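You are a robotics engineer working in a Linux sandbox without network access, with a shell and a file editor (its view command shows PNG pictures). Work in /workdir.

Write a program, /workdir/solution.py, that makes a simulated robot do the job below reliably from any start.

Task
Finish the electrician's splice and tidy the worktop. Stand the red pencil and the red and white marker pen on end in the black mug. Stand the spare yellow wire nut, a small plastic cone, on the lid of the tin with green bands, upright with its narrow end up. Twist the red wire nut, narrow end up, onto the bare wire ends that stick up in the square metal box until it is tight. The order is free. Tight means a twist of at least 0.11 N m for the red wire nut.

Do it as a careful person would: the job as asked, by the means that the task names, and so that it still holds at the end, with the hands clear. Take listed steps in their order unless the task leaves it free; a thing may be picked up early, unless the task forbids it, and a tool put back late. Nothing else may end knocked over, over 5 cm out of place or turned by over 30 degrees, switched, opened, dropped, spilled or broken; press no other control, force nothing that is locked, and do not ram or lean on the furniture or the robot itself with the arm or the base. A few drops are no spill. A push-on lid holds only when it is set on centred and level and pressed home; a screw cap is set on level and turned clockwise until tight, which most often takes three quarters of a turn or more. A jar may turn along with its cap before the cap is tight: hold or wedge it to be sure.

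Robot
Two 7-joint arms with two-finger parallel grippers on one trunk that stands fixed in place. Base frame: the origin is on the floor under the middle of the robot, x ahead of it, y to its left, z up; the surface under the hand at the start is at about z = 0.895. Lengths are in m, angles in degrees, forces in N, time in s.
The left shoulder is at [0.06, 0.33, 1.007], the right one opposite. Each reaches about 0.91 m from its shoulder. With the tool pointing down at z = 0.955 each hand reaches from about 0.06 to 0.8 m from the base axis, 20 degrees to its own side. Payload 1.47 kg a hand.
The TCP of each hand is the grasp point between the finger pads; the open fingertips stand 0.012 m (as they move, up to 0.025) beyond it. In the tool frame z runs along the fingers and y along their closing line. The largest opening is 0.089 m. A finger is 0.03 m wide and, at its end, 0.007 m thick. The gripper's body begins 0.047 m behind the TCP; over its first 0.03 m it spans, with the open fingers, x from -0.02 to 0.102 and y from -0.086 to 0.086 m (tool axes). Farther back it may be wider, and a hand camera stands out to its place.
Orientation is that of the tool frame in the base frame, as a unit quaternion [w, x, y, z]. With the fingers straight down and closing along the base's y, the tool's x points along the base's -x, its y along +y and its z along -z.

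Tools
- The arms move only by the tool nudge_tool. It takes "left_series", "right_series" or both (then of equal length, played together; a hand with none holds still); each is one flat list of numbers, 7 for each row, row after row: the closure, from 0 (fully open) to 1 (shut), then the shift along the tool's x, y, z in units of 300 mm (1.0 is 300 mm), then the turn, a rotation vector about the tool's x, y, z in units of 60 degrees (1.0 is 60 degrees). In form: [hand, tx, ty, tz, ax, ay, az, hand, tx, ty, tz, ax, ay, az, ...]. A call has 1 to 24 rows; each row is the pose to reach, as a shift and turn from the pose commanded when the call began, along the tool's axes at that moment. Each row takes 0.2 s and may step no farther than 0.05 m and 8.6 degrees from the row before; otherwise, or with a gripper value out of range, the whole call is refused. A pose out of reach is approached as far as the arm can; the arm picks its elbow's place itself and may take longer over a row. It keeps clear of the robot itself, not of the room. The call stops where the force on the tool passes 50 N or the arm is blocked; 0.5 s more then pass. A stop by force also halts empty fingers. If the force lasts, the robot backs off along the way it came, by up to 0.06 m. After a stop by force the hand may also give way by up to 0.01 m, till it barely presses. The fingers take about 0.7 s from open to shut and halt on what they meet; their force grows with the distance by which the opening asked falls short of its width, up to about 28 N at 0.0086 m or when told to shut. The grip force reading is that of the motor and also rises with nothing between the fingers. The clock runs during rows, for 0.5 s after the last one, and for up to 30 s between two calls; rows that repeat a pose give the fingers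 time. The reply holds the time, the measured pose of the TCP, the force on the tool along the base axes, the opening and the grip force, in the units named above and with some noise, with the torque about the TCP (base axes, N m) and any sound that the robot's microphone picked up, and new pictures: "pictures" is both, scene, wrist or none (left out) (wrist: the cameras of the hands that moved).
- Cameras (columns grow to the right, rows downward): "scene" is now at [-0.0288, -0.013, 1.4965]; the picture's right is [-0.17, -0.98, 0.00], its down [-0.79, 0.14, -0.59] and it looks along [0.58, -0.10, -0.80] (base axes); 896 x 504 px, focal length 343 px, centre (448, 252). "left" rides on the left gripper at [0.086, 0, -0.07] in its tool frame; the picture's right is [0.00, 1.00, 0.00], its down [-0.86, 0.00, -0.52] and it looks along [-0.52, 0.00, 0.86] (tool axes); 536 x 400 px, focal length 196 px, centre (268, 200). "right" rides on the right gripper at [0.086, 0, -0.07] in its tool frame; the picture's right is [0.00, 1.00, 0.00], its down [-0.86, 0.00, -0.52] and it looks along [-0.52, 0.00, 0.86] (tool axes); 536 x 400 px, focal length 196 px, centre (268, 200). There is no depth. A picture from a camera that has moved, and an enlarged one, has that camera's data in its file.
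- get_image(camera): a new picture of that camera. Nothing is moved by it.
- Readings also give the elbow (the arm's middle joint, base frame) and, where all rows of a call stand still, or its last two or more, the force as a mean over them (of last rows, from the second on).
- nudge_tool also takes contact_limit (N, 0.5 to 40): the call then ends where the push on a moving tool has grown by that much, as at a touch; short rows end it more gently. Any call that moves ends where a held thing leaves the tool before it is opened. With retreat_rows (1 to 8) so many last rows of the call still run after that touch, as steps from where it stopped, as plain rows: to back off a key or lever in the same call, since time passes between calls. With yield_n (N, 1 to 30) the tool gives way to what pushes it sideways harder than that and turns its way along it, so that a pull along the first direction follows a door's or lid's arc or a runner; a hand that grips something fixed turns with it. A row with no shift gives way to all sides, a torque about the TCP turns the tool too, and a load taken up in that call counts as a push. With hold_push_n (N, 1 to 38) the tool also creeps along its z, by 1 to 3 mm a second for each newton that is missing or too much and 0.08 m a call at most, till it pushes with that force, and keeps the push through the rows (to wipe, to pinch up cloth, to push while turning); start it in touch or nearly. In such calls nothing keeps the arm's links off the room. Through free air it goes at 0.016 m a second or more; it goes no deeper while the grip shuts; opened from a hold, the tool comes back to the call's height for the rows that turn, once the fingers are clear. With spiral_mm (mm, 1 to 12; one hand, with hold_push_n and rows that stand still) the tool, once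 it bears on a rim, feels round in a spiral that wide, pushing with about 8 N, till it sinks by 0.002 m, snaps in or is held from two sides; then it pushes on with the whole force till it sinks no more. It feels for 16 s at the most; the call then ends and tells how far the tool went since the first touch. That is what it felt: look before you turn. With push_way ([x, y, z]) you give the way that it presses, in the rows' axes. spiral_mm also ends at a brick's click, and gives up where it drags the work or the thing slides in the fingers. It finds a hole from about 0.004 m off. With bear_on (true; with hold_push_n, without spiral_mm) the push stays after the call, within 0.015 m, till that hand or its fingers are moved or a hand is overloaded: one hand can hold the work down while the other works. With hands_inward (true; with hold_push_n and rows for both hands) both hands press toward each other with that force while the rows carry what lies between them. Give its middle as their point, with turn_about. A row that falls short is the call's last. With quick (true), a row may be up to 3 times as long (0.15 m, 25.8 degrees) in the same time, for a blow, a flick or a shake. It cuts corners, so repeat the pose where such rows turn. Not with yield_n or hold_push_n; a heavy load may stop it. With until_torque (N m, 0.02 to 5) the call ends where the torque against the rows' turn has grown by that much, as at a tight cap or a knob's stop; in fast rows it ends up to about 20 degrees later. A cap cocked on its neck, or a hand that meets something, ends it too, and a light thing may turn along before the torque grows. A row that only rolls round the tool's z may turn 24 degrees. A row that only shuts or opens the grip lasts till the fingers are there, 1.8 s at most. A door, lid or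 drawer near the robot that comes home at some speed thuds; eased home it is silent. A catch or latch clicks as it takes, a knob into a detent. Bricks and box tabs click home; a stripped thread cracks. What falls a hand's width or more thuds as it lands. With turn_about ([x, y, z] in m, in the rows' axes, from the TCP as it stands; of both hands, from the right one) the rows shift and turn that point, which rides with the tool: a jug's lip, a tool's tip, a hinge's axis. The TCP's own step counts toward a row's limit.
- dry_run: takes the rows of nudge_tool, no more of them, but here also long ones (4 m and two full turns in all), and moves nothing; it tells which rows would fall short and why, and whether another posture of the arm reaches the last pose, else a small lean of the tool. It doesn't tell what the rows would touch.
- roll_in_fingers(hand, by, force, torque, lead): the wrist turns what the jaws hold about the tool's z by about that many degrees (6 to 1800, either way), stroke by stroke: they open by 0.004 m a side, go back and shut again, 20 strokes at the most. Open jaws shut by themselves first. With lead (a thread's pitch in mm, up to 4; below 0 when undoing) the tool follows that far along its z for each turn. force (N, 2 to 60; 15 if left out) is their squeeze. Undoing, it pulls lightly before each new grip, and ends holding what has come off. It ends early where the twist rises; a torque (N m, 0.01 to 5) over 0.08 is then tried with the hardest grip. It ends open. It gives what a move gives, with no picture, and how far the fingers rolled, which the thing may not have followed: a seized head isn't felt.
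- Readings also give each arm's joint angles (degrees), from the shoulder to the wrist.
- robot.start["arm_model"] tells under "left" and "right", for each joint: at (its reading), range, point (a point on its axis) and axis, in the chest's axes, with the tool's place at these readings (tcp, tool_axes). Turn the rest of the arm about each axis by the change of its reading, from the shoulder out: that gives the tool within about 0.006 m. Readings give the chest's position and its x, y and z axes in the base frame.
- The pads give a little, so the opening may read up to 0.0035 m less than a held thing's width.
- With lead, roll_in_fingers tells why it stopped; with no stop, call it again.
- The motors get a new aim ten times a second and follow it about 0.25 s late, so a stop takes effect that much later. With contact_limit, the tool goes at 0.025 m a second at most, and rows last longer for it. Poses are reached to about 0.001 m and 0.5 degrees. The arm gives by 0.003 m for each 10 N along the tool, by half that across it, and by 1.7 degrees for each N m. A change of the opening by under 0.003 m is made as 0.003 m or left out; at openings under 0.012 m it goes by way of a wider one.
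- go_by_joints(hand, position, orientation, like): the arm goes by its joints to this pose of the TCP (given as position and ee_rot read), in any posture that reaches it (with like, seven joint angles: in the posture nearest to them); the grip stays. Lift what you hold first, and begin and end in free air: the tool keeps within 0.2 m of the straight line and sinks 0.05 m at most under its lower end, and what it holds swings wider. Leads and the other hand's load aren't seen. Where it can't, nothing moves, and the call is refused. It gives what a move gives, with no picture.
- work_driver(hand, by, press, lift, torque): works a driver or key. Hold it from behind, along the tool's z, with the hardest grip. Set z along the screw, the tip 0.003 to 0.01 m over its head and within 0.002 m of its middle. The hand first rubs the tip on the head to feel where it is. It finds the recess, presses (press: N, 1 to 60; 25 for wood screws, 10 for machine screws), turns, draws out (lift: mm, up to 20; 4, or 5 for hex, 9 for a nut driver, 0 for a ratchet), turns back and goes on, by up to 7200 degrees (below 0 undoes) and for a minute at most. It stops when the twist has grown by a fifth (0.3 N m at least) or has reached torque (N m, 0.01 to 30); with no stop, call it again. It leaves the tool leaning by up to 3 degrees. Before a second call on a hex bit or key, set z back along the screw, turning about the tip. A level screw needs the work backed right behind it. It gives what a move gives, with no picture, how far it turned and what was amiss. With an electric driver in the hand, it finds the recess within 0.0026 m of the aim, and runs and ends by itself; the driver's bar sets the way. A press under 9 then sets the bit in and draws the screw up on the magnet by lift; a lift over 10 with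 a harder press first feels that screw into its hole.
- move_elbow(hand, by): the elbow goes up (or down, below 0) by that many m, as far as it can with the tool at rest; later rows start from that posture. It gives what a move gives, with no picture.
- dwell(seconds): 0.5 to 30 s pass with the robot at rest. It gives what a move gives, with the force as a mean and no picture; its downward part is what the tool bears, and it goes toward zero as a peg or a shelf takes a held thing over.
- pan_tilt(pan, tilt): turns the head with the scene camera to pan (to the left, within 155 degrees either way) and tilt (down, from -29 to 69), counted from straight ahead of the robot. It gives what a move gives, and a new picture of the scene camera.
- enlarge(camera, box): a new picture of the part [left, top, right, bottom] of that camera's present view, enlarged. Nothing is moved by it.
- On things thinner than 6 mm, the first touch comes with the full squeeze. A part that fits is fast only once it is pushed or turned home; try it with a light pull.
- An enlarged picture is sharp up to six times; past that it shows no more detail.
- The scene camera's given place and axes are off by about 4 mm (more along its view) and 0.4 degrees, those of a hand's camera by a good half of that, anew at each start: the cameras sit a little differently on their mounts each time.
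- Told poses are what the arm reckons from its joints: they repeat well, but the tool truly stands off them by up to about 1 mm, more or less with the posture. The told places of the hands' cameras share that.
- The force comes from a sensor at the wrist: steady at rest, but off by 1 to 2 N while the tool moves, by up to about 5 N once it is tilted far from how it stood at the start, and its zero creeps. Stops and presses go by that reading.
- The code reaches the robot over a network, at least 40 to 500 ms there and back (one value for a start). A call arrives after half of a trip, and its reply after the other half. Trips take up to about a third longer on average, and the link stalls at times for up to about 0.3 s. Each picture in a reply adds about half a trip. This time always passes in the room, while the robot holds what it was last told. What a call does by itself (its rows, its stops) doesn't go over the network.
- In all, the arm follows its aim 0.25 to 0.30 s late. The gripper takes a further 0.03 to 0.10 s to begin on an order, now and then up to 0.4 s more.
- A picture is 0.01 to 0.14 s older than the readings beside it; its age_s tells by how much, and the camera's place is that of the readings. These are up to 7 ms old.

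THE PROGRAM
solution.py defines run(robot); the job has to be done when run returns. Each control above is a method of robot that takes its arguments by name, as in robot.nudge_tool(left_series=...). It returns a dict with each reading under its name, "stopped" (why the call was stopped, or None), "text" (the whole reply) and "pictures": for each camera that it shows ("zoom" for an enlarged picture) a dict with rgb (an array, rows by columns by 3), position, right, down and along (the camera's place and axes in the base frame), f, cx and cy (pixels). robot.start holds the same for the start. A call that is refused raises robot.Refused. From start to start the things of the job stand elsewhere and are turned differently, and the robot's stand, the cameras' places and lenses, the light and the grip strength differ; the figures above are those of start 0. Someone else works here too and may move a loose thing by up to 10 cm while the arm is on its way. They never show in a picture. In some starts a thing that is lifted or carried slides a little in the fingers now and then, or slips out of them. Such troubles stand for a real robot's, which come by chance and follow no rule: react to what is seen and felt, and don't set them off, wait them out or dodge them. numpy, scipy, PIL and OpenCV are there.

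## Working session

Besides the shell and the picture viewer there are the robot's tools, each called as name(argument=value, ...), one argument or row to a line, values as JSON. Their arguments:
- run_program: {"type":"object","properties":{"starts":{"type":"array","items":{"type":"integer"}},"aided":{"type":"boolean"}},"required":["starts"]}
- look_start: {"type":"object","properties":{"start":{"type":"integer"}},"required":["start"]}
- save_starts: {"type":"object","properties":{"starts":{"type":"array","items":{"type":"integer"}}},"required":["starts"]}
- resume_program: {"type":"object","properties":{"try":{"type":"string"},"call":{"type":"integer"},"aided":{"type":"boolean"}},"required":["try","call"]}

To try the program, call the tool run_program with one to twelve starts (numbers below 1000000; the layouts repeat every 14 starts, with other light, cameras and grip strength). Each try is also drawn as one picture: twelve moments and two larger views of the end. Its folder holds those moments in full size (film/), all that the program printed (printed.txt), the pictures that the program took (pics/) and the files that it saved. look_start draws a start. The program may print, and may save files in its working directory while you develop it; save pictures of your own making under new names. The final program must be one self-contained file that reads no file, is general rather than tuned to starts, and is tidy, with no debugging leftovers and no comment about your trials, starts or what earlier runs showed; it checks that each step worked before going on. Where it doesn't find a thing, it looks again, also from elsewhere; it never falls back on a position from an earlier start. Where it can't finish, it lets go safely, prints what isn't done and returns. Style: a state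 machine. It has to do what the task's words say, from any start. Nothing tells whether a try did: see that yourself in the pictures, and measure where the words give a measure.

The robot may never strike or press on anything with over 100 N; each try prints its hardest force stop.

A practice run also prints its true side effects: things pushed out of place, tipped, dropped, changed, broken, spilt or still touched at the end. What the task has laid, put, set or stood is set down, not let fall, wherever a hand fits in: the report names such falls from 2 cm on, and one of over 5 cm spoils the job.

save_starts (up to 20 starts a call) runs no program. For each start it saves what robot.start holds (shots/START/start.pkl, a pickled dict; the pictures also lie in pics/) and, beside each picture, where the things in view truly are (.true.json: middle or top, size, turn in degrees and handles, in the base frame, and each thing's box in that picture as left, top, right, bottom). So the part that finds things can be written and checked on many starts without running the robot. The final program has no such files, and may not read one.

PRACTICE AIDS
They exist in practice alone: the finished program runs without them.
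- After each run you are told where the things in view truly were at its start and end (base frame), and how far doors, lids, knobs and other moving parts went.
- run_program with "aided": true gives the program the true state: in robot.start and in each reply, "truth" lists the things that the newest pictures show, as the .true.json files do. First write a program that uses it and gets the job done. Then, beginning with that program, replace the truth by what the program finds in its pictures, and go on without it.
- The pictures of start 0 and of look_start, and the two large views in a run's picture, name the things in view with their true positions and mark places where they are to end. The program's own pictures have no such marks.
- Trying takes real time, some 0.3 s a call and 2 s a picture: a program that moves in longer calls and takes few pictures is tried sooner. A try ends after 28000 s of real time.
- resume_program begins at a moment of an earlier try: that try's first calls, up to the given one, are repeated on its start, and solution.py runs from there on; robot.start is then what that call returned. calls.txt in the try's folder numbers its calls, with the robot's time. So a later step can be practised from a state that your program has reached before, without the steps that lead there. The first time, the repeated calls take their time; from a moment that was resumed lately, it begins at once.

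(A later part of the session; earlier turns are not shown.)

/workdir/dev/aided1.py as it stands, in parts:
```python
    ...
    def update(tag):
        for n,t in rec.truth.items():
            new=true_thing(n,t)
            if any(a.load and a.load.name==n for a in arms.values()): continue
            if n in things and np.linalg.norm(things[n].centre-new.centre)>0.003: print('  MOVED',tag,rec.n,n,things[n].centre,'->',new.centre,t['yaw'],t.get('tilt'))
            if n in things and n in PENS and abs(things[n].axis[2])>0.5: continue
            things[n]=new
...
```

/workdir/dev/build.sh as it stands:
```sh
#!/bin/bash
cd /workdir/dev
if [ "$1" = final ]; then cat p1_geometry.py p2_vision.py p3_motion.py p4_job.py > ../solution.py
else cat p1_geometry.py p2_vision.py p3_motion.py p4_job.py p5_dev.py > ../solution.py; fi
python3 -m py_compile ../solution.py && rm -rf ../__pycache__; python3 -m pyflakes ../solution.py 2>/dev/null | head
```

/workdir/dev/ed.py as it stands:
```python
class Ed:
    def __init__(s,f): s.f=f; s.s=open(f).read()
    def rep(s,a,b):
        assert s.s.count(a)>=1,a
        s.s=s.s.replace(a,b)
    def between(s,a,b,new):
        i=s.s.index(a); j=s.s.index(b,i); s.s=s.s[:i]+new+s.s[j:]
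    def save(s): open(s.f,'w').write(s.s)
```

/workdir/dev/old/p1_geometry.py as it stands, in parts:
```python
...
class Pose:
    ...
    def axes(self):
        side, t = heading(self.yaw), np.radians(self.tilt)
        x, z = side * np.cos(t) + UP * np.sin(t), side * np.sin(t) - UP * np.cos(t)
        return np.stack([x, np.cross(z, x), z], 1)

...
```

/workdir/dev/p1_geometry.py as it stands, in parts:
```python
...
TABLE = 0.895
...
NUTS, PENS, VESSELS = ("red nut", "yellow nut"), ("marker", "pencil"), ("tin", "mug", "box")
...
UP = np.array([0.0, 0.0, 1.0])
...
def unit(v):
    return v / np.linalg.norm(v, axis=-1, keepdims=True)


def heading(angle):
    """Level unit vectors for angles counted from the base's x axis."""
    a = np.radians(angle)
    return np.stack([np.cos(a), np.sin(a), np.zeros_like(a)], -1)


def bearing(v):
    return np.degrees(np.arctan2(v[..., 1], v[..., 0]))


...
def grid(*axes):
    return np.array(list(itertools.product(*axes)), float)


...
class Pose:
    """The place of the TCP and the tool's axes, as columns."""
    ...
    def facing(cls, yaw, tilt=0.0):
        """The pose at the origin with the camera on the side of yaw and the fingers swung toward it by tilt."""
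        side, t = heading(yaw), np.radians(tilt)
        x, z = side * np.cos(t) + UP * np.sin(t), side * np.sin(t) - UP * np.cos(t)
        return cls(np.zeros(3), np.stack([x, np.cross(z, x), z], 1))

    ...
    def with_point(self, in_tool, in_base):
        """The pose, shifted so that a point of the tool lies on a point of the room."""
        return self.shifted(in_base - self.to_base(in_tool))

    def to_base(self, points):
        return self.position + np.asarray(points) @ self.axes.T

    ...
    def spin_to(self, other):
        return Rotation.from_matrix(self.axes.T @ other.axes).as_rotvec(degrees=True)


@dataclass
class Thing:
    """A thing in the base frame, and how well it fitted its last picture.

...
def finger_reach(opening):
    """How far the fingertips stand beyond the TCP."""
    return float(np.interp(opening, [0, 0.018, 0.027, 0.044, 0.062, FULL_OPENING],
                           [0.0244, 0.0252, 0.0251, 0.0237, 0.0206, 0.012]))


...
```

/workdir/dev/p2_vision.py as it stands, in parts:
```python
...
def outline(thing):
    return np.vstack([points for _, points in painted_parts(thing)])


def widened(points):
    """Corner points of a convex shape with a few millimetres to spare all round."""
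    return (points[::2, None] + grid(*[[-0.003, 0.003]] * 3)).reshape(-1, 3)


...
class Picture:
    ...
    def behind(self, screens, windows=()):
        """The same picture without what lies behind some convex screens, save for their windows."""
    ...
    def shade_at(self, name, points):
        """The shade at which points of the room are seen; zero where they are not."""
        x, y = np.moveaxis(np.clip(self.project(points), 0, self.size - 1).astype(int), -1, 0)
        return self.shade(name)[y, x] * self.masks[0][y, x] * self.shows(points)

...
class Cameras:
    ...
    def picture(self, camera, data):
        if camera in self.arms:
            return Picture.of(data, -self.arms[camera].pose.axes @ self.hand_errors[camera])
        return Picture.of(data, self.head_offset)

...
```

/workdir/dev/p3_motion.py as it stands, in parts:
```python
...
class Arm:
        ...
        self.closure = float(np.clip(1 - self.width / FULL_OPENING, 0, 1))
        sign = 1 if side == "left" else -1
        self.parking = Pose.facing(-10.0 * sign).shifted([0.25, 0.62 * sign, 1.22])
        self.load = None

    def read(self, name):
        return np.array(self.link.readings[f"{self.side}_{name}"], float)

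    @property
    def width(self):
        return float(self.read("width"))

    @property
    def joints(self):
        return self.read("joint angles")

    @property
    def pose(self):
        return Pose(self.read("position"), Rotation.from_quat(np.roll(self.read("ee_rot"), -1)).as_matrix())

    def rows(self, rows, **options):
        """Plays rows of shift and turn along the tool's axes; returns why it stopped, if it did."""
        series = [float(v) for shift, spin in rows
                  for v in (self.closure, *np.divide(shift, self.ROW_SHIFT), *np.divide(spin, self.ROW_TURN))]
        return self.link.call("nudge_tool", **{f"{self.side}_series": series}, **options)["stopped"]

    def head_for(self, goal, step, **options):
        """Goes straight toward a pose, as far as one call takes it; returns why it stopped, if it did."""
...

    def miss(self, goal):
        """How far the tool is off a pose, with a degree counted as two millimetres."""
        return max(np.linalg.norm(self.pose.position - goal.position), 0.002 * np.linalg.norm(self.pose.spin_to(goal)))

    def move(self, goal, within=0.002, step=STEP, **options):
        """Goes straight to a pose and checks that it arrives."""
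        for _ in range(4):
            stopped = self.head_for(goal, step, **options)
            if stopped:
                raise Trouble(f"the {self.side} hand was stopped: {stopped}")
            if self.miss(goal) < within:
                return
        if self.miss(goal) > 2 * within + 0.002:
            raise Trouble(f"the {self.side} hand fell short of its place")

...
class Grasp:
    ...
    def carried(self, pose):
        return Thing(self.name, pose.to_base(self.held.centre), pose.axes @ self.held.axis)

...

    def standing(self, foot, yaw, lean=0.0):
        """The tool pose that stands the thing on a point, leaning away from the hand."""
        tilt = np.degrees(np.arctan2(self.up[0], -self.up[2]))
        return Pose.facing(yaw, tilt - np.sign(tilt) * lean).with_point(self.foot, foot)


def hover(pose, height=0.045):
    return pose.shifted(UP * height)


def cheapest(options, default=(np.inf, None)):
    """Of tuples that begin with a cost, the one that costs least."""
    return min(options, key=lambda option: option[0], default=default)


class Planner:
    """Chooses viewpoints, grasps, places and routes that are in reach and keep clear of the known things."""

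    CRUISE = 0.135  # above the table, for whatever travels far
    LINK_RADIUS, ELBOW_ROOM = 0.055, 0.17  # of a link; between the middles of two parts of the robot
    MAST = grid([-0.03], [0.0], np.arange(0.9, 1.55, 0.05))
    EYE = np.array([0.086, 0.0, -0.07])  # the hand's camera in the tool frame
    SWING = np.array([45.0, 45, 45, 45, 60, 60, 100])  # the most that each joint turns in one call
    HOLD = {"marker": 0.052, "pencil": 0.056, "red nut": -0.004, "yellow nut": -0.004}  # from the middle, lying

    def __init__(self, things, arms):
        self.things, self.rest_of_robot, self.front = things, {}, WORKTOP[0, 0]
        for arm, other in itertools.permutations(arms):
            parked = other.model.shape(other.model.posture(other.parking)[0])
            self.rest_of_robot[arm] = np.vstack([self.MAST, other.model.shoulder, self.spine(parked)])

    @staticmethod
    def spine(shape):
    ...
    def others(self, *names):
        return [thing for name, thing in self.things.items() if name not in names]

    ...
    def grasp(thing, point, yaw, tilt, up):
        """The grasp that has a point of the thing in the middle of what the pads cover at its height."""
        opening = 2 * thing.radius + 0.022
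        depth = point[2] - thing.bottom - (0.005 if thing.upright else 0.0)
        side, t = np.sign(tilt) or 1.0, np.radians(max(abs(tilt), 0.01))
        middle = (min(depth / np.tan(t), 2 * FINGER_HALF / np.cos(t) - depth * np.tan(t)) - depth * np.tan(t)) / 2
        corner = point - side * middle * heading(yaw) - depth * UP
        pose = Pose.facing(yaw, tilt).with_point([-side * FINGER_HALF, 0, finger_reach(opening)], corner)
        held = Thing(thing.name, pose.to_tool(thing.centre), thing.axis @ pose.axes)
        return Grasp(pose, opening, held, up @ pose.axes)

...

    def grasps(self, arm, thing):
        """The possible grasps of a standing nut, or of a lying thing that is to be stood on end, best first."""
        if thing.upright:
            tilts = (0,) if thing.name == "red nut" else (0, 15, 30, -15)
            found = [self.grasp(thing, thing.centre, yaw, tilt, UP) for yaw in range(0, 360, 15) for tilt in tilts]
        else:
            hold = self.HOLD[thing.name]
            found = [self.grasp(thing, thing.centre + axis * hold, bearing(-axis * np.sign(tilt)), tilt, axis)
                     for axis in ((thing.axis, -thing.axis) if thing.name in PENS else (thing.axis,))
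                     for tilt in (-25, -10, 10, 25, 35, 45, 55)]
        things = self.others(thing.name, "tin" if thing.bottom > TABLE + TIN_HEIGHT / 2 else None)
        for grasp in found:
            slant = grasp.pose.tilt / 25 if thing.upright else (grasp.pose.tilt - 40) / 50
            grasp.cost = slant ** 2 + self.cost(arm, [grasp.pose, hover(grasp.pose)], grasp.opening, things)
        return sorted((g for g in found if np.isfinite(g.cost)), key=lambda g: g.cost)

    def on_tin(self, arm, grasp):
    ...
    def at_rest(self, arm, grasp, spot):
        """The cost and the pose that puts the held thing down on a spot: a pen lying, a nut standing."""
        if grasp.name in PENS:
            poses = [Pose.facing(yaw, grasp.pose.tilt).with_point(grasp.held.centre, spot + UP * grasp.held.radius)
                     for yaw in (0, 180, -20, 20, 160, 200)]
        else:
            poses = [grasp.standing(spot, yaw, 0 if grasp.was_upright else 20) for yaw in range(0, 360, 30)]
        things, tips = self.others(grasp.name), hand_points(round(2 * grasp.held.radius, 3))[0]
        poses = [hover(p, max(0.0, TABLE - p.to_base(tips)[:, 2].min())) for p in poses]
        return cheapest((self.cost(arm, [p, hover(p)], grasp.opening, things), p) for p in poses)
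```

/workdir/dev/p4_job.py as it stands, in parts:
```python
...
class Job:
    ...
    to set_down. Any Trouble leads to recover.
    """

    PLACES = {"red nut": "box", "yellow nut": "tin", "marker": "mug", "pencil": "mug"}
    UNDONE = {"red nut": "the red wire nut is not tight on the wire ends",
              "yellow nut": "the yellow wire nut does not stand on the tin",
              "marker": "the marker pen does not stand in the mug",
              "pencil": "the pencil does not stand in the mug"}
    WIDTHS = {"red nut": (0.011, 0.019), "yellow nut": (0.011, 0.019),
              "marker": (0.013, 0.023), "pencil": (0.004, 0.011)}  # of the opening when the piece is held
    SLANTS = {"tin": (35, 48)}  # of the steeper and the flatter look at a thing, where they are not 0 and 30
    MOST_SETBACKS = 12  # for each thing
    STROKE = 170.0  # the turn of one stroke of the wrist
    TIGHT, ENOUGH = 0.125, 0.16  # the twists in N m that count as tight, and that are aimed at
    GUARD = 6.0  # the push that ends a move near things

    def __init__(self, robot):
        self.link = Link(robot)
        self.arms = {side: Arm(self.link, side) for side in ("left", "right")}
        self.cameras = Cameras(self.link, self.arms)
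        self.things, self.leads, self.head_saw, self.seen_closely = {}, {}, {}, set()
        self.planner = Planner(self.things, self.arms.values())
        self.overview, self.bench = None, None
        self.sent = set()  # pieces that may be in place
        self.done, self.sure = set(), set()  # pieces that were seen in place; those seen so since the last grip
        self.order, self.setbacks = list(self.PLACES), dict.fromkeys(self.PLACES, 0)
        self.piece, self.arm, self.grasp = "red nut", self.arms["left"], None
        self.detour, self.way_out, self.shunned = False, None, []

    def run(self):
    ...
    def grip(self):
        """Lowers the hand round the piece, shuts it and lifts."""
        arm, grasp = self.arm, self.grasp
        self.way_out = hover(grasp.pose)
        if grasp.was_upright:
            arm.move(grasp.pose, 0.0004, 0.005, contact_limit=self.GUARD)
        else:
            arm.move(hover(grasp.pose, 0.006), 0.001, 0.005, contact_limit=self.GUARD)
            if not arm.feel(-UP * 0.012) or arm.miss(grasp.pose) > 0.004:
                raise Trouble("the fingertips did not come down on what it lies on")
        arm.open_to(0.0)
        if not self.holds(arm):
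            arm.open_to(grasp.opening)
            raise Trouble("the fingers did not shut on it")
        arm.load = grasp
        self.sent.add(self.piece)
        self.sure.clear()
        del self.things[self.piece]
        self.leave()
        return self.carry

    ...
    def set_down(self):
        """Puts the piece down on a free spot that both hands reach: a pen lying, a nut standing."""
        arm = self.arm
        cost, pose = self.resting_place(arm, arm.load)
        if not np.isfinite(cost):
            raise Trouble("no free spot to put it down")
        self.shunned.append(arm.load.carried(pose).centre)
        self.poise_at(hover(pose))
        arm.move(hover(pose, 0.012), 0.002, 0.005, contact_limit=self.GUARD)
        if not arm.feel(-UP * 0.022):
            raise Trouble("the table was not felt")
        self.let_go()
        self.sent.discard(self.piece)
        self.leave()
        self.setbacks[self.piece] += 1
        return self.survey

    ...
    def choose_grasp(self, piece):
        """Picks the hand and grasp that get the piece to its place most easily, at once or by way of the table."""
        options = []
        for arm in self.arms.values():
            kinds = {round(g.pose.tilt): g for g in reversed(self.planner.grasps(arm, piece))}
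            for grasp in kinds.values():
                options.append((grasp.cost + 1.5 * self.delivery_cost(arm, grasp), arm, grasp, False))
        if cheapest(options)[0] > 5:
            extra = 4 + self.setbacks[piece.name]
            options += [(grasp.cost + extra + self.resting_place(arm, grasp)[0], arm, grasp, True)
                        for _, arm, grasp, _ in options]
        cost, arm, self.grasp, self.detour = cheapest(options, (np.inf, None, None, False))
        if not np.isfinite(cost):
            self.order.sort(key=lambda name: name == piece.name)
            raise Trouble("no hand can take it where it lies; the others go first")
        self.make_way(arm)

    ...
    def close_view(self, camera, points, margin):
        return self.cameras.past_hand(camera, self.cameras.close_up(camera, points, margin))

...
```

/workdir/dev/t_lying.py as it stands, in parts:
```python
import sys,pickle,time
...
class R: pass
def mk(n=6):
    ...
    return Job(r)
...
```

```bash
cd /workdir; grep -h "TRUTH in hand .* nut" runs/01[1-6]_start*/log.txt | awk '{print $NF}' | sort | uniq -c | tr '\n' ' '; cd dev; python3 - <<'EOF'
from ed import Ed
e=Ed('p3_motion.py')
e.rep('''    HOLD = {"marker": 0.052, "pencil": 0.056, "red nut": -0.004, "yellow nut": -0.004}  # from the middle, lying
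''','''    HOLD = {"marker": 0.052, "pencil": 0.056}  # how far from its middle a pen is held
''')
e.rep('''        opening = 2 * thing.radius + 0.022
''','''        endwise = abs(thing.axis @ heading(yaw + 90.0)) > 0.7
        opening = (thing.length if endwise else 2 * thing.radius) + 0.022
''')
e.rep('''    def standing(self, foot''','''    @property
    def stands_nut(self):
        """Whether it holds a nut so that the hand can stand it on its base."""
        return self.name in NUTS and (self.was_upright or self.pose.tilt > 40)

    @property
    def footprint(self):
        """Points under and closely round the open fingertips."""
        aside = self.opening / 2 + np.linspace(-0.003, 0.012, 6)
        return self.pose.to_base(grid(np.linspace(-0.017, 0.017, 9), [*aside, *-aside], [finger_reach(self.opening)]))

    def standing(self, foot''')
e.between('    def grasps(self, arm, thing):','        things = self.others(thing.name, "tin" if','''    def grasps(self, arm, thing):
        """The possible grasps of a thing. A lying nut is taken flatly to be stood up, or steeply to be laid elsewhere."""
        if thing.upright:
            tilts = (0,) if thing.name == "red nut" else (0, 15, 30, -15)
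            found = [self.grasp(thing, thing.centre, yaw, tilt, UP) for yaw in range(0, 360, 15) for tilt in tilts]
        elif thing.name in PENS:
            hold = self.HOLD[thing.name]
            found = [self.grasp(thing, thing.centre + axis * hold, bearing(-axis * np.sign(tilt)), tilt, axis)
                     for axis in (thing.axis, -thing.axis) for tilt in (-25, -10, 10, 25, 35, 45, 55)]
        else:
            baseward = bearing(-thing.axis)
            found = [self.grasp(thing, thing.centre - thing.axis * 0.004, baseward, tilt, thing.axis) for tilt in (45, 55)]
            found += [replace(self.grasp(thing, thing.centre + heading(yaw) * shift, yaw, tilt, thing.axis), cost=cost)
                      for yaw in baseward + np.arange(0, 360, 90) for tilt in (0, 20)
                      for shift, cost in ((0.0, 2.0), (-0.007, 2.4), (0.007, 2.4))]
''')
e.rep('''            grasp.cost = slant ** 2 + self.cost(arm, [grasp.pose, hover(grasp.pose)], grasp.opening, things)
        return sorted((g for g in found if np.isfinite(g.cost)), key=lambda g: g.cost)
''','''            grasp.cost += slant ** 2 + self.cost(arm, [grasp.pose, hover(grasp.pose)], grasp.opening, things)
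        return [grasp for grasp in found if np.isfinite(grasp.cost)]
''')
e.between('''        """The cost and the pose that puts the held thing down on a spot''','''        things, tips =''','''        """The cost and the pose that puts the held thing down on a spot: standing, or pointing at the robot."""
        if grasp.stands_nut:
            poses = [grasp.standing(spot, yaw, 0 if grasp.was_upright else 20) for yaw in range(0, 360, 30)]
        else:
            poses = [Pose.facing(yaw, grasp.pose.tilt).with_point(grasp.held.centre, spot + UP * grasp.held.radius)
                     for yaw in range(0, 360, 10)]
            aims = [-grasp.carried(pose).axis[0] for pose in poses]
            poses = [pose for pose, aim in zip(poses, np.abs(aims) if grasp.name in PENS else aims) if aim > 0.92]
''')
e.save()
e=Ed('p4_job.py')
e.rep('''"red nut": (0.011, 0.019), "yellow nut": (0.011, 0.019)''','''"red nut": (0.011, 0.028), "yellow nut": (0.011, 0.028)''')
e.rep('''        options = []
        for arm in self.arms.values():
            kinds = {round(g.pose.tilt): g for g in reversed(self.planner.grasps(arm, piece))}
            for grasp in kinds.values():
''','''        picture = self.close_view(self.arm.side, outline(piece), 0.05).behind([widened(outline(piece))])
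        options = []
        for arm in self.arms.values():
            grasps = self.planner.grasps(arm, piece)
            for grasp in grasps:
                grasp.cost += 10 * picture.shade_at("marked", grasp.footprint).mean()
                grasp.cost += 2 * sum(grasp.pose.miss(pose) < 0.02 for pose in self.failed_grips)
            for grasp in {round(g.pose.tilt): g for g in sorted(grasps, key=lambda g: -g.cost)}.values():
''')
e.rep('''        self.detour, self.way_out, self.shunned = False, None, []
''','''        self.detour, self.way_out = False, None
        self.failed_grips, self.shunned = [], []  # poses of the hand, and spots for a load, that are not to be tried again
''')
e.rep('''        self.way_out = hover(grasp.pose)
        if grasp.was_upright:''','''        self.way_out = hover(grasp.pose)
        self.failed_grips.append(grasp.pose)
        if grasp.was_upright:''')
e.rep('''        arm.load = grasp
        self.sent.add''','''        arm.load, self.failed_grips = grasp, []
        self.sent.add''')
e.rep('''"""Puts the piece down on a free spot that both hands reach: a pen lying, a nut standing."""''','''"""Puts the piece down on a free spot that both hands reach, to be taken better from there."""''')
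e.rep("arm.miss(","arm.pose.miss(")
e.save()
e=Ed('p3_motion.py')
e.between('    def miss(self, goal):','    def move(self','')
e.rep("self.miss(goal)","self.pose.miss(goal)")
e.save()
e=Ed('p1_geometry.py')
e.rep('''        return Rotation.from_matrix(self.axes.T @ other.axes).as_rotvec(degrees=True)
''','''        return Rotation.from_matrix(self.axes.T @ other.axes).as_rotvec(degrees=True)

    def miss(self, other):
        """How far it is off another pose, with a degree counted as two millimetres."""
        return max(np.linalg.norm(self.position - other.position), 0.002 * np.linalg.norm(self.spin_to(other)))
''')
e.save()
EOF
./build.sh; cat > t_lying2.py <<'EOF'
from t_lying import *
J=mk(); P=J.planner
J.things.update(tin=Thing('tin',np.array([.525,-.305,TABLE]),heading(0.)),mug=Thing('mug',np.array([.459,.295,TABLE]),heading(-16.)),box=Thing('box',np.array([.65,.19,TABLE]),heading(0.)))
for y in np.arange(0.45,-0.56,-0.1):
    line=f'{y:5.2f} '
    for x in (0.4,0.5,0.6,0.7,0.76):
        c=np.array([x,y,TABLE+.0062]); s=''
        for yaw in range(0,360,60):
            nut=Thing('yellow nut',c,unit(heading(yaw+5.)-.13*UP)); G=[(g.cost,g,a) for a in J.arms.values() for g in P.grasps(a,nut)]
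            if not G: s+='.'; continue
            _,g,a=cheapest(G); s+=('S' if g.stands_nut else 'L') if np.isfinite(P.at_rest(a,g,np.array([.48,0,TABLE]))[0]) else '?'
        line+=s+'  '
    print(line,flush=True)
EOF
time python3 t_lying2.py
```

```text
    104 0.0151      78 0.0152      69 0.0153      17 0.0155     216 0.0156      43 0.0157      34 0.0158      35 0.0159      85 0.016      48 0.0161  0.45 SSSLSL  SSSLLS  LSSLSS  LLSLSL  LLSSSL  
 0.35 LSLLLL  LSLLLL  LSSLLS  LLSLSL  LLSSSL  
 0.25 LLLSSL  ......  LLLLLL  LLLLLL  LLSLLL  
 0.15 SLSSSS  SLLSSS  LLLLLL  LL.LS.  LLLLLL  
 0.05 SSSSSS  SSSSSS  LSSSSS  LLSSSL  LLSSSL  
-0.05 SSSSSS  LSSSSS  LSSSSS  LLSSSL  LLSSSL  
-0.15 SSSSLL  SSSSLL  LSSSLS  LLSSSL  LLSSSL  
-0.25 LSSLLL  ......  .SL.LL  LLSLSL  LLSLSL  
-0.35 LLSLLL  ......  .L..LS  LLLLSL  LLSLSL  
-0.45 SLSLSS  SLLLSS  LSLLSL  LLLSSL  LLSSSL  
-0.55 SSLLSS  SSSSSS  LSSSSL  LLSSSL  LLSSLL  
real	0m23.105s
user	0m23.076s
sys	0m0.089s
```

```bash
cd /workdir/dev; ls; wc -l p*.py; cat build.sh; cat p4_job.py
```

```text
aided1.py
base0.py
build.sh
common.py
data.py
ed.py
kin0.py
lg.sh
mont.py
old
p1_geometry.py
p2_camera.py
p2_vision.py
p3_motion.py
p4_job.py
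p5_dev.py
rec.py
sm.py
t_b.py
t_box.py
t_c.py
t_cls.py
t_col.py
t_d.py
t_dim.py
t_e.py
t_f.py
t_find.py
t_h.py
t_inbox.py
t_lying.py
t_lying2.py
t_misc.py
t_mug.py
t_mug2.py
t_mug3.py
t_mug4.py
t_mug5.py
t_n.py
t_plan.py
t_reach.py
t_ref.py
t_s.py
t_self.py
t_v.py
t_wrist.py
t_y.py
  320 p1_geometry.py
   75 p2_camera.py
  424 p2_vision.py
  364 p3_motion.py
  570 p4_job.py
   98 p5_dev.py
 1851 total
#!/bin/bash
cd /workdir/dev
if [ "$1" = final ]; then cat p1_geometry.py p2_vision.py p3_motion.py p4_job.py > ../solution.py
else cat p1_geometry.py p2_vision.py p3_motion.py p4_job.py p5_dev.py > ../solution.py; fi
python3 -m py_compile ../solution.py && rm -rf ../__pycache__; python3 -m pyflakes ../solution.py 2>/dev/null | head


# ------------------------------------------------------------------ the job

class Job:
    """The state machine. Each state is a method that takes one step, checks it, and returns the next state.

    survey > choose > locate > approach > grip > carry > (seat > twist | set_on_tin | put_in_mug) > check > choose,
    and finish when nothing is left. A thing that must first be brought in reach or stood up goes from carry
    to set_down. Any Trouble leads to recover.
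    """

    PLACES = {"red nut": "box", "yellow nut": "tin", "marker": "mug", "pencil": "mug"}
    UNDONE = {"red nut": "the red wire nut is not tight on the wire ends",
              "yellow nut": "the yellow wire nut does not stand on the tin",
              "marker": "the marker pen does not stand in the mug",
              "pencil": "the pencil does not stand in the mug"}
    WIDTHS = {"red nut": (0.011, 0.028), "yellow nut": (0.011, 0.028),
              "marker": (0.013, 0.023), "pencil": (0.004, 0.011)}  # of the opening when the piece is held
    SLANTS = {"tin": (35, 48)}  # of the steeper and the flatter look at a thing, where they are not 0 and 30
    MOST_SETBACKS = 12  # for each thing
    STROKE = 170.0  # the turn of one stroke of the wrist
    TIGHT, ENOUGH = 0.125, 0.16  # the twists in N m that count as tight, and that are aimed at
    GUARD = 6.0  # the push that ends a move near things

    def __init__(self, robot):
        self.link = Link(robot)
        self.arms = {side: Arm(self.link, side) for side in ("left", "right")}
        self.cameras = Cameras(self.link, self.arms)
        self.things, self.leads, self.head_saw, self.seen_closely = {}, {}, {}, set()
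        self.planner = Planner(self.things, self.arms.values())
        self.overview, self.bench = None, None
        self.sent = set()  # pieces that may be in place
        self.done, self.sure = set(), set()  # pieces that were seen in place; those seen so since the last grip
        self.order, self.setbacks = list(self.PLACES), dict.fromkeys(self.PLACES, 0)
        self.piece, self.arm, self.grasp = "red nut", self.arms["left"], None
        self.detour, self.way_out = False, None
        self.failed_grips, self.shunned = [], []  # poses of the hand, and spots for a load, that are not to be tried again

    def run(self):
        state = self.survey
        while state:
            try:
                state = state()
            except Trouble as trouble:
                print(f"{self.piece}: {trouble}")
                self.setbacks[self.piece] += 1
                state = self.recover if self.setbacks[self.piece] < 2 * self.MOST_SETBACKS else self.give_up

    @property
    def place(self):
        return self.things[self.PLACES[self.piece]]

    # ---- states

    def survey(self):
        """Parks both arms and finds everything with the head camera; a vessel that it misses, with a hand's."""
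        for arm in self.arms.values():
            self.park(arm)
        if self.overview is None:
            self.cameras.aim_head()
        self.overview = self.cameras.pieced("scene", grid(*WORKTOP.T, [TABLE, TABLE + TIN_HEIGHT]))
        self.bench = self.bench or Area(front_edge(self.overview))
        self.planner.front = self.bench.front
        seen = []
        for name in VESSELS + PENS + NUTS:
            if name in self.done:
                continue
            self.leads[name] = leads = find(self.overview, name, self.bench, seen)
            if leads and leads[0].score > SURE:
                seen.append(leads[0])
                self.head_saw[name] = leads[0].centre - self.cameras.head_offset
                self.remember(leads[0])
                if leads[0].score > CERTAIN:
                    self.sent.discard(name)
            elif name not in VESSELS:
                self.things.pop(name, None)
        for name in VESSELS:
            if name not in self.things:
                with contextlib.suppress(Trouble):
                    self.look_for(name)
        return self.choose

    def choose(self):
        """Takes the next piece that is neither done nor given up."""
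        for name in self.order:
            if name not in self.done and self.setbacks[name] < self.MOST_SETBACKS:
                self.piece = name
                return self.locate
        return self.finish

    def locate(self):
        """Looks closely at the piece's place and at the piece."""
        piece = self.look_at_place()
        if piece is None:
            piece = self.look_for(self.piece)
        elif self.piece == "red nut":
            return self.regrip
        elif self.is_placed(piece):
            return self.tick_off
        self.choose_grasp(piece)
        return self.approach

    def approach(self):
        """Brings the open hand over the piece and sees it again from there."""
        arm, piece = self.arm, self.things[self.piece]
        self.make_way(arm)
        arm.open_to(self.grasp.opening)
        if piece.name == "red nut" and piece.upright:
            seen = self.sight_twice(piece, lambda yaw: hover(self.grasp.standing(piece.ends[0], yaw), 0.06))
        else:
            self.travel(arm, hover(self.grasp.pose))
            seen = self.see_again(piece)
        self.things[piece.name] = seen
        self.grasp = self.planner.grasp_like(self.grasp, seen)
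        self.travel(arm, hover(self.grasp.pose))
        self.refresh(self.cameras.past_hand(arm.side, self.cameras.whole(arm.side)), VESSELS)
        return self.grip

    def grip(self):
        """Lowers the hand round the piece, shuts it and lifts."""
        arm, grasp = self.arm, self.grasp
        self.way_out = hover(grasp.pose)
        self.failed_grips.append(grasp.pose)
        if grasp.was_upright:
            arm.move(grasp.pose, 0.0004, 0.005, contact_limit=self.GUARD)
        else:
            arm.move(hover(grasp.pose, 0.006), 0.001, 0.005, contact_limit=self.GUARD)
            if not arm.feel(-UP * 0.012) or arm.pose.miss(grasp.pose) > 0.004:
                raise Trouble("the fingertips did not come down on what it lies on")
        arm.open_to(0.0)
        if not self.holds(arm):
            arm.open_to(grasp.opening)
            raise Trouble("the fingers did not shut on it")
        arm.load, self.failed_grips = grasp, []
        self.sent.add(self.piece)
        self.sure.clear()
        del self.things[self.piece]
        self.leave()
        return self.carry

    def carry(self):
        """Chooses where the held piece goes."""
        self.check_load()
        if self.detour or self.arm.load.misses >= 2 or self.setbacks[self.piece] >= self.MOST_SETBACKS:
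            return self.set_down
        if self.place.name not in self.seen_closely and not (self.place.name == "tin" and self.confirm_place(0.02)):
            self.look_at_place()
        return {"box": self.seat, "tin": self.set_on_tin, "mug": self.put_in_mug}[self.place.name]

    def seat(self):
        """Brings the red nut over the wire ends, centres it by the hand's camera and lowers it onto them."""
        arm, wire = self.arm, Thing("wire", self.place.top - UP * WIRE_BARE / 2)
        cost, pose = self.planner.on_wire(arm, arm.load, self.STROKE)
        self.require_reach(cost)
        for within in (0.012, 0.002):
            self.travel(arm, arm.load.standing(wire.ends[1] + UP * 0.035, pose.yaw))
            self.check_load()
            wire = self.see_again(wire, within)
        self.things["box"] = self.place.shifted(level(wire.centre - self.place.centre))
        self.way_out = arm.pose
        arm.move(arm.load.standing(wire.ends[1] + UP * 0.016, pose.yaw), 0.0004, 0.005, contact_limit=self.GUARD)
        if not arm.feel(-UP * 0.03, 3.0):
            raise Trouble("the wire ends were not felt")
        return self.twist

    def regrip(self):
        """Takes hold again of a red nut that sits on the wire ends but is not yet tight."""
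        nut = self.things["red nut"]
        grasp = self.planner.grasp(nut, nut.centre, 0.0, 0.0, UP)
        self.make_way(min(self.arms.values(), key=lambda arm: self.planner.on_wire(arm, grasp, self.STROKE)[0]))
        arm = self.arm
        arm.open_to(grasp.opening)
        nut = self.sight_twice(nut, lambda yaw: hover(grasp.standing(nut.ends[0], yaw)))
        self.things["box"] = self.place.shifted(level(nut.centre - self.place.centre))
        cost, pose = self.planner.on_wire(arm, grasp, self.STROKE)
        self.require_reach(cost)
        self.poise_at(hover(pose))
        arm.move(pose, 0.0004, 0.005, contact_limit=self.GUARD)
        arm.open_to(0.0)
        return self.twist

    def twist(self):
        """Turns the red nut clockwise, stroke by stroke, until the wrist feels it tight."""
        arm, start, tight = self.arm, self.arm.pose, False
        idle = arm.read("torque")[2]
        for _ in range(7):
            if not self.holds(arm):
                raise Trouble("the fingers did not shut on it")
            turns = [(np.zeros(3), UP * angle) for angle in np.arange(10.0, self.STROKE + 1, 10.0)]
            stopped = arm.rows(turns, hold_push_n=10, until_torque=0.14)
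            if arm.load and arm.pose.position[2] < start.position[2] - 0.014:
                raise Trouble("it went past the wire ends")
            arm.load, self.things["red nut"] = None, Thing("red nut", self.place.top + UP * 0.005)
            if stopped:
                tight = self.draw_tight(idle)
            arm.open_to(0.027)
            if tight:
                break
            self.turn_back(start)
            arm.open_to(0.0)
        self.let_go()
        self.way_out = hover(arm.pose)
        if not tight:
            raise Trouble("it did not get tight")
        self.leave()
        return self.check

    def set_on_tin(self):
        """Sets the yellow nut down in the middle of the lid."""
        arm = self.arm
        cost, pose = self.planner.on_tin(arm, arm.load)
        self.require_reach(cost)
        self.poise_at(hover(pose))
        self.check_load()
        seen = self.confirm_place(0.02)
        arm.move(hover(pose, 0.012), 0.002, 0.005, contact_limit=self.GUARD)
        if not arm.feel(-UP * 0.022):
            raise Trouble("the lid was not felt")
        if not (self.confirm_place(0.025) or seen or arm.load.misses):
            raise Trouble("the tin is not seen under it")
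        self.let_go()
        self.leave()
        return self.check

    def put_in_mug(self):
        """Turns the pen upright over the mug and lowers it until it stands on the floor."""
        arm = self.arm
        cost, above, inside = self.planner.in_mug(arm, arm.load, shun=self.shunned)
        self.require_reach(cost)
        self.poise_at(above)
        self.check_load()
        seen, axis = self.confirm_place(0.015), inside.axes @ arm.load.up
        self.shunned = [inside.to_base(arm.load.foot)]
        sunk = inside.to_base(arm.load.foot)[2] - TABLE - MUG_FLOOR
        arm.move(inside.shifted(axis * (0.022 - sunk)), 0.002, 0.005, contact_limit=4.0)
        if not arm.feel(-axis * 0.035) or arm.pose.to_base(arm.load.foot)[2] > TABLE + MUG_FLOOR + 0.016:
            raise Trouble("the mug's floor was not felt")
        if not (self.confirm_place(0.02) or seen or arm.load.misses):
            raise Trouble("the mug is not seen round it")
        self.shunned = []
        self.let_go()
        self.way_out = arm.pose.shifted(UP * 0.035 - arm.pose.axes[:, 2] * 0.045)
        self.leave()
        return self.check

    def set_down(self):
        """Puts the piece down on a free spot that both hands reach, to be taken better from there."""
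        arm = self.arm
        cost, pose = self.resting_place(arm, arm.load)
        if not np.isfinite(cost):
            raise Trouble("no free spot to put it down")
        self.shunned.append(arm.load.carried(pose).centre)
        self.poise_at(hover(pose))
        arm.move(hover(pose, 0.012), 0.002, 0.005, contact_limit=self.GUARD)
        if not arm.feel(-UP * 0.022):
            raise Trouble("the table was not felt")
        self.let_go()
        self.sent.discard(self.piece)
        self.leave()
        self.setbacks[self.piece] += 1
        return self.survey

    def check(self):
        """Looks whether the piece is where it belongs."""
        piece = self.look_at_place()
        if piece is None or not self.is_placed(piece):
            raise Trouble("it is not seen in its place")
        return self.tick_off

    def tick_off(self):
        self.done.add(self.piece)
        self.sure.add(self.piece)
        return self.choose

    def recover(self):
        """Backs out of whatever the hand is in; then tries anew with what it still holds, or takes a fresh look."""
        arm = self.arm
        if arm.load and not self.holds(arm):
            arm.load = None
        if arm.load:
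            arm.load.misses += 1
        elif arm.closure > 0.9:
            arm.open_to(min(arm.width + 0.022, FULL_OPENING))
        if self.way_out is None:
            self.way_out = hover(arm.pose, 0.02)
        self.leave(np.inf)
        self.seen_closely.discard(self.PLACES[self.piece])
        return self.carry if arm.load else self.survey

    def finish(self):
        """Clears the hands away and makes sure, with the head camera or else from close by, that all still holds."""
        for arm in self.arms.values():
            self.park(arm)
        for self.piece in [name for name in self.PLACES if name in self.done - self.sure]:
            self.done.discard(self.piece)
            picture = self.cameras.close_up("scene", [self.place.centre, self.place.top + UP * 0.08], 0.05)
            places = find(picture, self.place.name, self.bench.around(self.place.centre, 0.03))
            piece = self.piece_in(picture, self.piece, places[0]) if places else None
            return self.tick_off if piece and self.is_placed(piece) else self.check
        return self.report

    def give_up(self):
        """Lowers whatever is held until it rests on something, lets go and backs off."""
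        arm = self.arm
        with contextlib.suppress(Trouble):
            if arm.load:
                arm.feel(UP * (TABLE - arm.pose.position[2]), 3.0, 0.004)
            self.let_go()
            arm.move(hover(arm.pose, 0.06))
            self.park(arm)
        return self.report

    def report(self):
        for name in self.PLACES:
            if name not in self.done:
                print(f"Not done: {self.UNDONE[name]}.")
        if len(self.done) == len(self.PLACES):
            print("The job is done.")

    # ---- moving

    def travel(self, arm, goal):
        """Takes a hand to a pose: straight if that is close by, else by a planned route."""
        self.make_way(arm)
        if arm.pose.miss(goal) > 0.012:
            for joints in self.planner.route(arm, goal):
                arm.swing(joints)
        if arm.pose.miss(goal) > 0.0015:
            arm.move(goal)

    def poise_at(self, pose):
        """Takes the working hand to a pose from which it is to go in among things, and notes that as its way out."""
        self.travel(self.arm, pose)
        self.way_out = pose

    def make_way(self, arm):
        """Makes an arm the working one, and parks the other."""
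        if arm is not self.arm:
            self.park(self.arm)
            self.arm = arm

    def park(self, arm):
        if arm.pose.miss(arm.parking) > 0.02:
            for joints in self.planner.route(arm, arm.parking):
                arm.swing(joints)

    def leave(self, within=0.004):
        """Goes back out by the way that the hand came in."""
        goal, self.way_out = self.way_out, None
        self.arm.move(goal, within)

    def let_go(self):
        arm = self.arm
        arm.open_to(2 * SIZES[self.piece][1] + 0.022)
        if arm.load:
            self.things[self.piece], arm.load = arm.load.carried(arm.pose), None

    def turn_back(self, start):
        """Turns the open hand back round the nut to where its strokes begin, at the height that it has reached."""
        arm = self.arm
        position = at_height(start.position, arm.pose.position[2])
        back = (start.yaw - arm.pose.yaw + 90.0) % 360.0 - 90.0
        if back > 150:
            arm.head_for(Pose.facing(start.yaw - back / 2).shifted(position), arm.STEP)
        arm.move(Pose.facing(start.yaw).shifted(position), 0.0005)

    def draw_tight(self, idle):
        """Turns on in small steps, pressing the box down so that it stays, and tells whether the twist is enough."""
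        twists = []
        while len(twists) < 7 and sum(t > self.ENOUGH for t in twists) < 2:
            self.arm.rows([(np.zeros(3), UP * 6.0)] * 3, hold_push_n=12)
            twists.append(self.arm.read("torque")[2] - idle)
        return max(twists) > self.TIGHT

    def holds(self, arm):
        low, high = self.WIDTHS[self.piece]
        return low < arm.width < high

    # ---- planning

    def require_reach(self, cost):
        if not np.isfinite(cost):
            self.detour = True
            raise Trouble(f"the {self.arm.side} hand can't bring it to its place")

    def delivery_cost(self, arm, grasp):
        if grasp.name in PENS:
            return self.planner.in_mug(arm, grasp, step=30)[0]
        if not grasp.was_upright:
            return np.inf
        return (self.planner.on_tin(arm, grasp) if self.place.name == "tin"
                else self.planner.on_wire(arm, grasp, self.STROKE))[0]

    def choose_grasp(self, piece):
        """Picks the hand and grasp that get the piece to its place most easily, at once or by way of the table."""
        picture = self.close_view(self.arm.side, outline(piece), 0.05).behind([widened(outline(piece))])
        options = []
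        for arm in self.arms.values():
            grasps = self.planner.grasps(arm, piece)
            for grasp in grasps:
                grasp.cost += 10 * picture.shade_at("marked", grasp.footprint).mean()
                grasp.cost += 2 * sum(grasp.pose.miss(pose) < 0.02 for pose in self.failed_grips)
            for grasp in {round(g.pose.tilt): g for g in sorted(grasps, key=lambda g: -g.cost)}.values():
                options.append((grasp.cost + 1.5 * self.delivery_cost(arm, grasp), arm, grasp, False))
        if cheapest(options)[0] > 5:
            extra = 4 + self.setbacks[piece.name]
            options += [(grasp.cost + extra + self.resting_place(arm, grasp)[0], arm, grasp, True)
                        for _, arm, grasp, _ in options]
        cost, arm, self.grasp, self.detour = cheapest(options, (np.inf, None, None, False))
        if not np.isfinite(cost):
            self.order.sort(key=lambda name: name == piece.name)
            raise Trouble("no hand can take it where it lies; the others go first")
        self.make_way(arm)

    def resting_place(self, arm, grasp):
        """The cost and the pose that put a held thing down on bare wood, as near the middle as may be."""
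        spots = grid(np.arange(0.38, 0.66, 0.03), np.arange(-0.3, 0.31, 0.03), [TABLE])
        half = grasp.held.length / 2 + 0.025
        patches = spots[:, None] + grid(np.linspace(-half, half, 25), np.linspace(-0.04, 0.04, 11), [0.0])
        clutter = 1 - self.overview.shows(patches) + self.overview.shade_at("marked", patches)
        room = self.planner.gap(patches, self.planner.others(grasp.name))
        penalty = (8 * apart(spots, np.array([0.48, 0.0, 0.0])) + 60 * clutter.mean(1)
                   + 100 * np.maximum(0.0, 0.015 - room) + sum(1.6 * (apart(spots, s) < 0.05) for s in self.shunned))
        options = [(self.planner.at_rest(arm, grasp, spots[i]), penalty[i]) for i in np.argsort(penalty)[:6]]
        return cheapest((cost + extra, pose) for (cost, pose), extra in options)

    # ---- looking

    def remember(self, thing):
        """Takes a rough fit for the thing's place, unless it agrees with a closer look."""
        known = self.things.get(thing.name)
        if not (known and thing.name in self.seen_closely and apart(known.centre, thing.centre) < 0.014):
            self.things[thing.name] = thing
            self.seen_closely.discard(thing.name)

    def refresh(self, picture, names):
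        """Notes where things stand now that a hand's camera happens to show well."""
        for name in names:
            known = self.things.get(name)
            if known and known.centre[2] < TABLE + 0.02 and apart(known.centre, picture.position) < 0.3:
                found = find(picture, name, self.bench.around(known.centre, 0.13), self.planner.others())
                if found and found[0].score > SURE + 0.05 and picture.shows(outline(found[0])).all():
                    self.remember(found[0])

    def spots_for(self, name):
        """Where to look for a thing: where it was seen, behind what hides the table from the head, then all over."""
        spots = [t.centre for t in [self.things.get(name), *self.leads.get(name, [])[:3]] if t]
        spots += [self.overview.hit(self.overview.project((t.centre + 3 * t.top) / 4), TABLE)
                  for t in self.planner.others(name) if t.name in VESSELS]
        spread = grid([0.43, 0.66], np.arange(-0.5, 0.51, 0.25), [TABLE])
        spots += list(spread[np.argsort(apart(spread, spots[0] if spots else spread[0]))])
        return [spot for i, spot in enumerate(spots) if all(apart(spot, other) > 0.04 for other in spots[:i])]

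    def look_for(self, name, glance=0):
        """Finds a thing with a hand's camera and sees it from close by; each glance begins with another view."""
        steep, flat = self.SLANTS.get(name, (0, 30))
        views, (first, *rest) = [(steep, 0), (flat, 0), (flat, 1), (flat, -1)], self.spots_for(name)
        for spot, view in [(first, views[glance]), (first, views[not glance])] + [(spot, views[0]) for spot in rest]:
            for _ in range(3):
                thing = self.look_down(name, spot, *view)
                if thing is None or apart(thing.centre, spot) < 0.035:
                    break
                spot = thing.centre
            if thing:
                if name in self.head_saw and apart(thing.centre, self.head_saw[name]) < 0.018:
                    self.cameras.head_errors[name] = level(thing.centre - self.head_saw[name])
                self.things[name] = thing
                self.seen_closely.add(name)
                return thing
        self.setbacks[self.piece] += self.MOST_SETBACKS // 3
        raise Trouble(f"the {name} is nowhere to be seen")

    def look_down(self, name, spot, slant, side):
        """Looks down on a spot and its surroundings; the thing, if it is surely there."""
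        arms = [self.arm] if self.arm.load else self.arms.values()
        options = [(*self.planner.viewpoint(arm, spot, name, slant, side), arm) for arm in arms]
        _, pose, arm = min(options, key=lambda option: option[0] + 1.5 * (option[2] is not self.arm))
        if pose is None:
            return None
        self.travel(arm, pose)
        picture = self.cameras.past_hand(arm.side, self.cameras.whole(arm.side))
        self.refresh(picture, [other for other in VESSELS + PENS + NUTS if other != name])
        for enlarged in (False, True):
            if enlarged:
                picture = self.close_view(arm.side, at_height(spot, TABLE), 0.13)
            leads = find(picture, name, self.bench.around(spot, 0.25), self.planner.others())
            for lead in sorted(leads, key=lambda t: apart(t.centre, spot) - t.score)[:3]:
                close = self.close_view(arm.side, outline(lead), 0.025)
                found = find(close, name, self.bench.around(lead.centre, 0.03), self.planner.others())
                if found and self.believes(found[0]):
                    return found[0]
        return None

    def believes(self, thing):
        """Whether a fit is good enough: a poorer one will do where the thing is known to be."""
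        known = self.things.get(thing.name)
        return thing.score > (LIKELY if known and apart(known.centre, thing.centre) < 0.018 else SURE)

    def close_view(self, camera, points, margin):
        return self.cameras.past_hand(camera, self.cameras.close_up(camera, points, margin))

    def look_at_place(self):
        """Finds the piece's place and notes what is in or on it; the piece, if it is there."""
        name = self.PLACES[self.piece]
        expected = {n for n in self.sent if self.PLACES[n] == name and not (self.arm.load and n == self.piece)}
        seen = {}
        for glance in range(4):
            place = self.look_for(name, glance)
            if expected:
                picture = self.close_view(self.arm.side, [place.centre, place.top], 0.075)
                seen.update({n: t for n in expected - set(seen) if (t := self.piece_in(picture, n, place))})
            if expected == set(seen):
                break
        self.things.update(seen)
        return seen.get(self.piece)

    def piece_in(self, picture, name, place):
        """The fit of a piece in or on its place, or None."""
        if name in PENS:
            return find_in_mug(picture, name, place)
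        if name == "red nut":
            return find_upright(picture, name, place.top - UP * WIRE_BARE, 0.012)
        return next(iter(find(picture, name, self.bench.around(place.centre, TIN_RADIUS), floor=place.top[2])), None)

    def is_placed(self, piece):
        return piece.upright and (piece.name != "yellow nut" or apart(piece.centre, self.place.centre) < 0.04)

    def see_again(self, thing, within=0.012):
        """The thing as the working hand's camera now sees it, provided that it is still about where it was."""
        picture = self.cameras.close_up(self.arm.side, outline(thing), 0.02)
        guesses = [thing.shifted(shift) for shift in np.vstack([np.zeros(3), RING[::3] * 0.003, RING[::2] * 0.006])]
        seen = best_fits(picture, guesses, count=1)[0]
        if seen.score < SURE - 0.05 or abs(seen.ends - thing.ends).max() > within:
            raise Trouble(f"the {thing.name} is no longer where it was")
        return seen

    def sight_twice(self, thing, pose_for):
        """Sees an upright thing from two opposite sides, so that the camera's own error cancels and is learnt."""
        arm, outward = self.arm, self.arm.model.outward(thing.centre)
        others = self.planner.others(self.piece, "box" if thing.centre[2] > TABLE + BOX_HEIGHT else None)
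        pairs = [[pose_for(outward + twist - 180.0), pose_for(outward + twist)] for twist in (90, 60, 120, 30, 150)]
        centres = []
        for pose in min(pairs, key=lambda pair: max(self.planner.cost(arm, pair, arm.width, others), 1.5)):
            self.travel(arm, pose)
            centres.append(self.see_again(thing).centre)
        self.cameras.hand_errors[arm.side] += (centres[1] - centres[0]) / 2 @ arm.pose.axes
        return replace(thing, centre=np.mean(centres, 0))

    def check_load(self):
        if not self.holds(self.arm):
            raise Trouble("it is no longer in the fingers")

    def confirm_place(self, within):
        """Whether the hand's or the head camera shows the piece's place where it was; Trouble if it shows elsewhere."""
        place, elsewhere = self.place, []
        for camera in (self.arm.side, "scene"):
            picture = self.close_view(camera, [place.centre, place.top], place.radius + 0.11)
            found = find(picture, place.name, self.bench.around(place.centre, 0.13), self.planner.others())
            if any(apart(t.centre, place.centre) < within and self.believes(t) for t in found):
                return True
            elsewhere += [t for t in found if t.score > SURE]
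        if elsewhere:
            self.remember(max(elsewhere, key=lambda t: t.score))
            raise Trouble(f"the {place.name} has been moved")
        return False


def run(robot):
    Job(robot).run()
```

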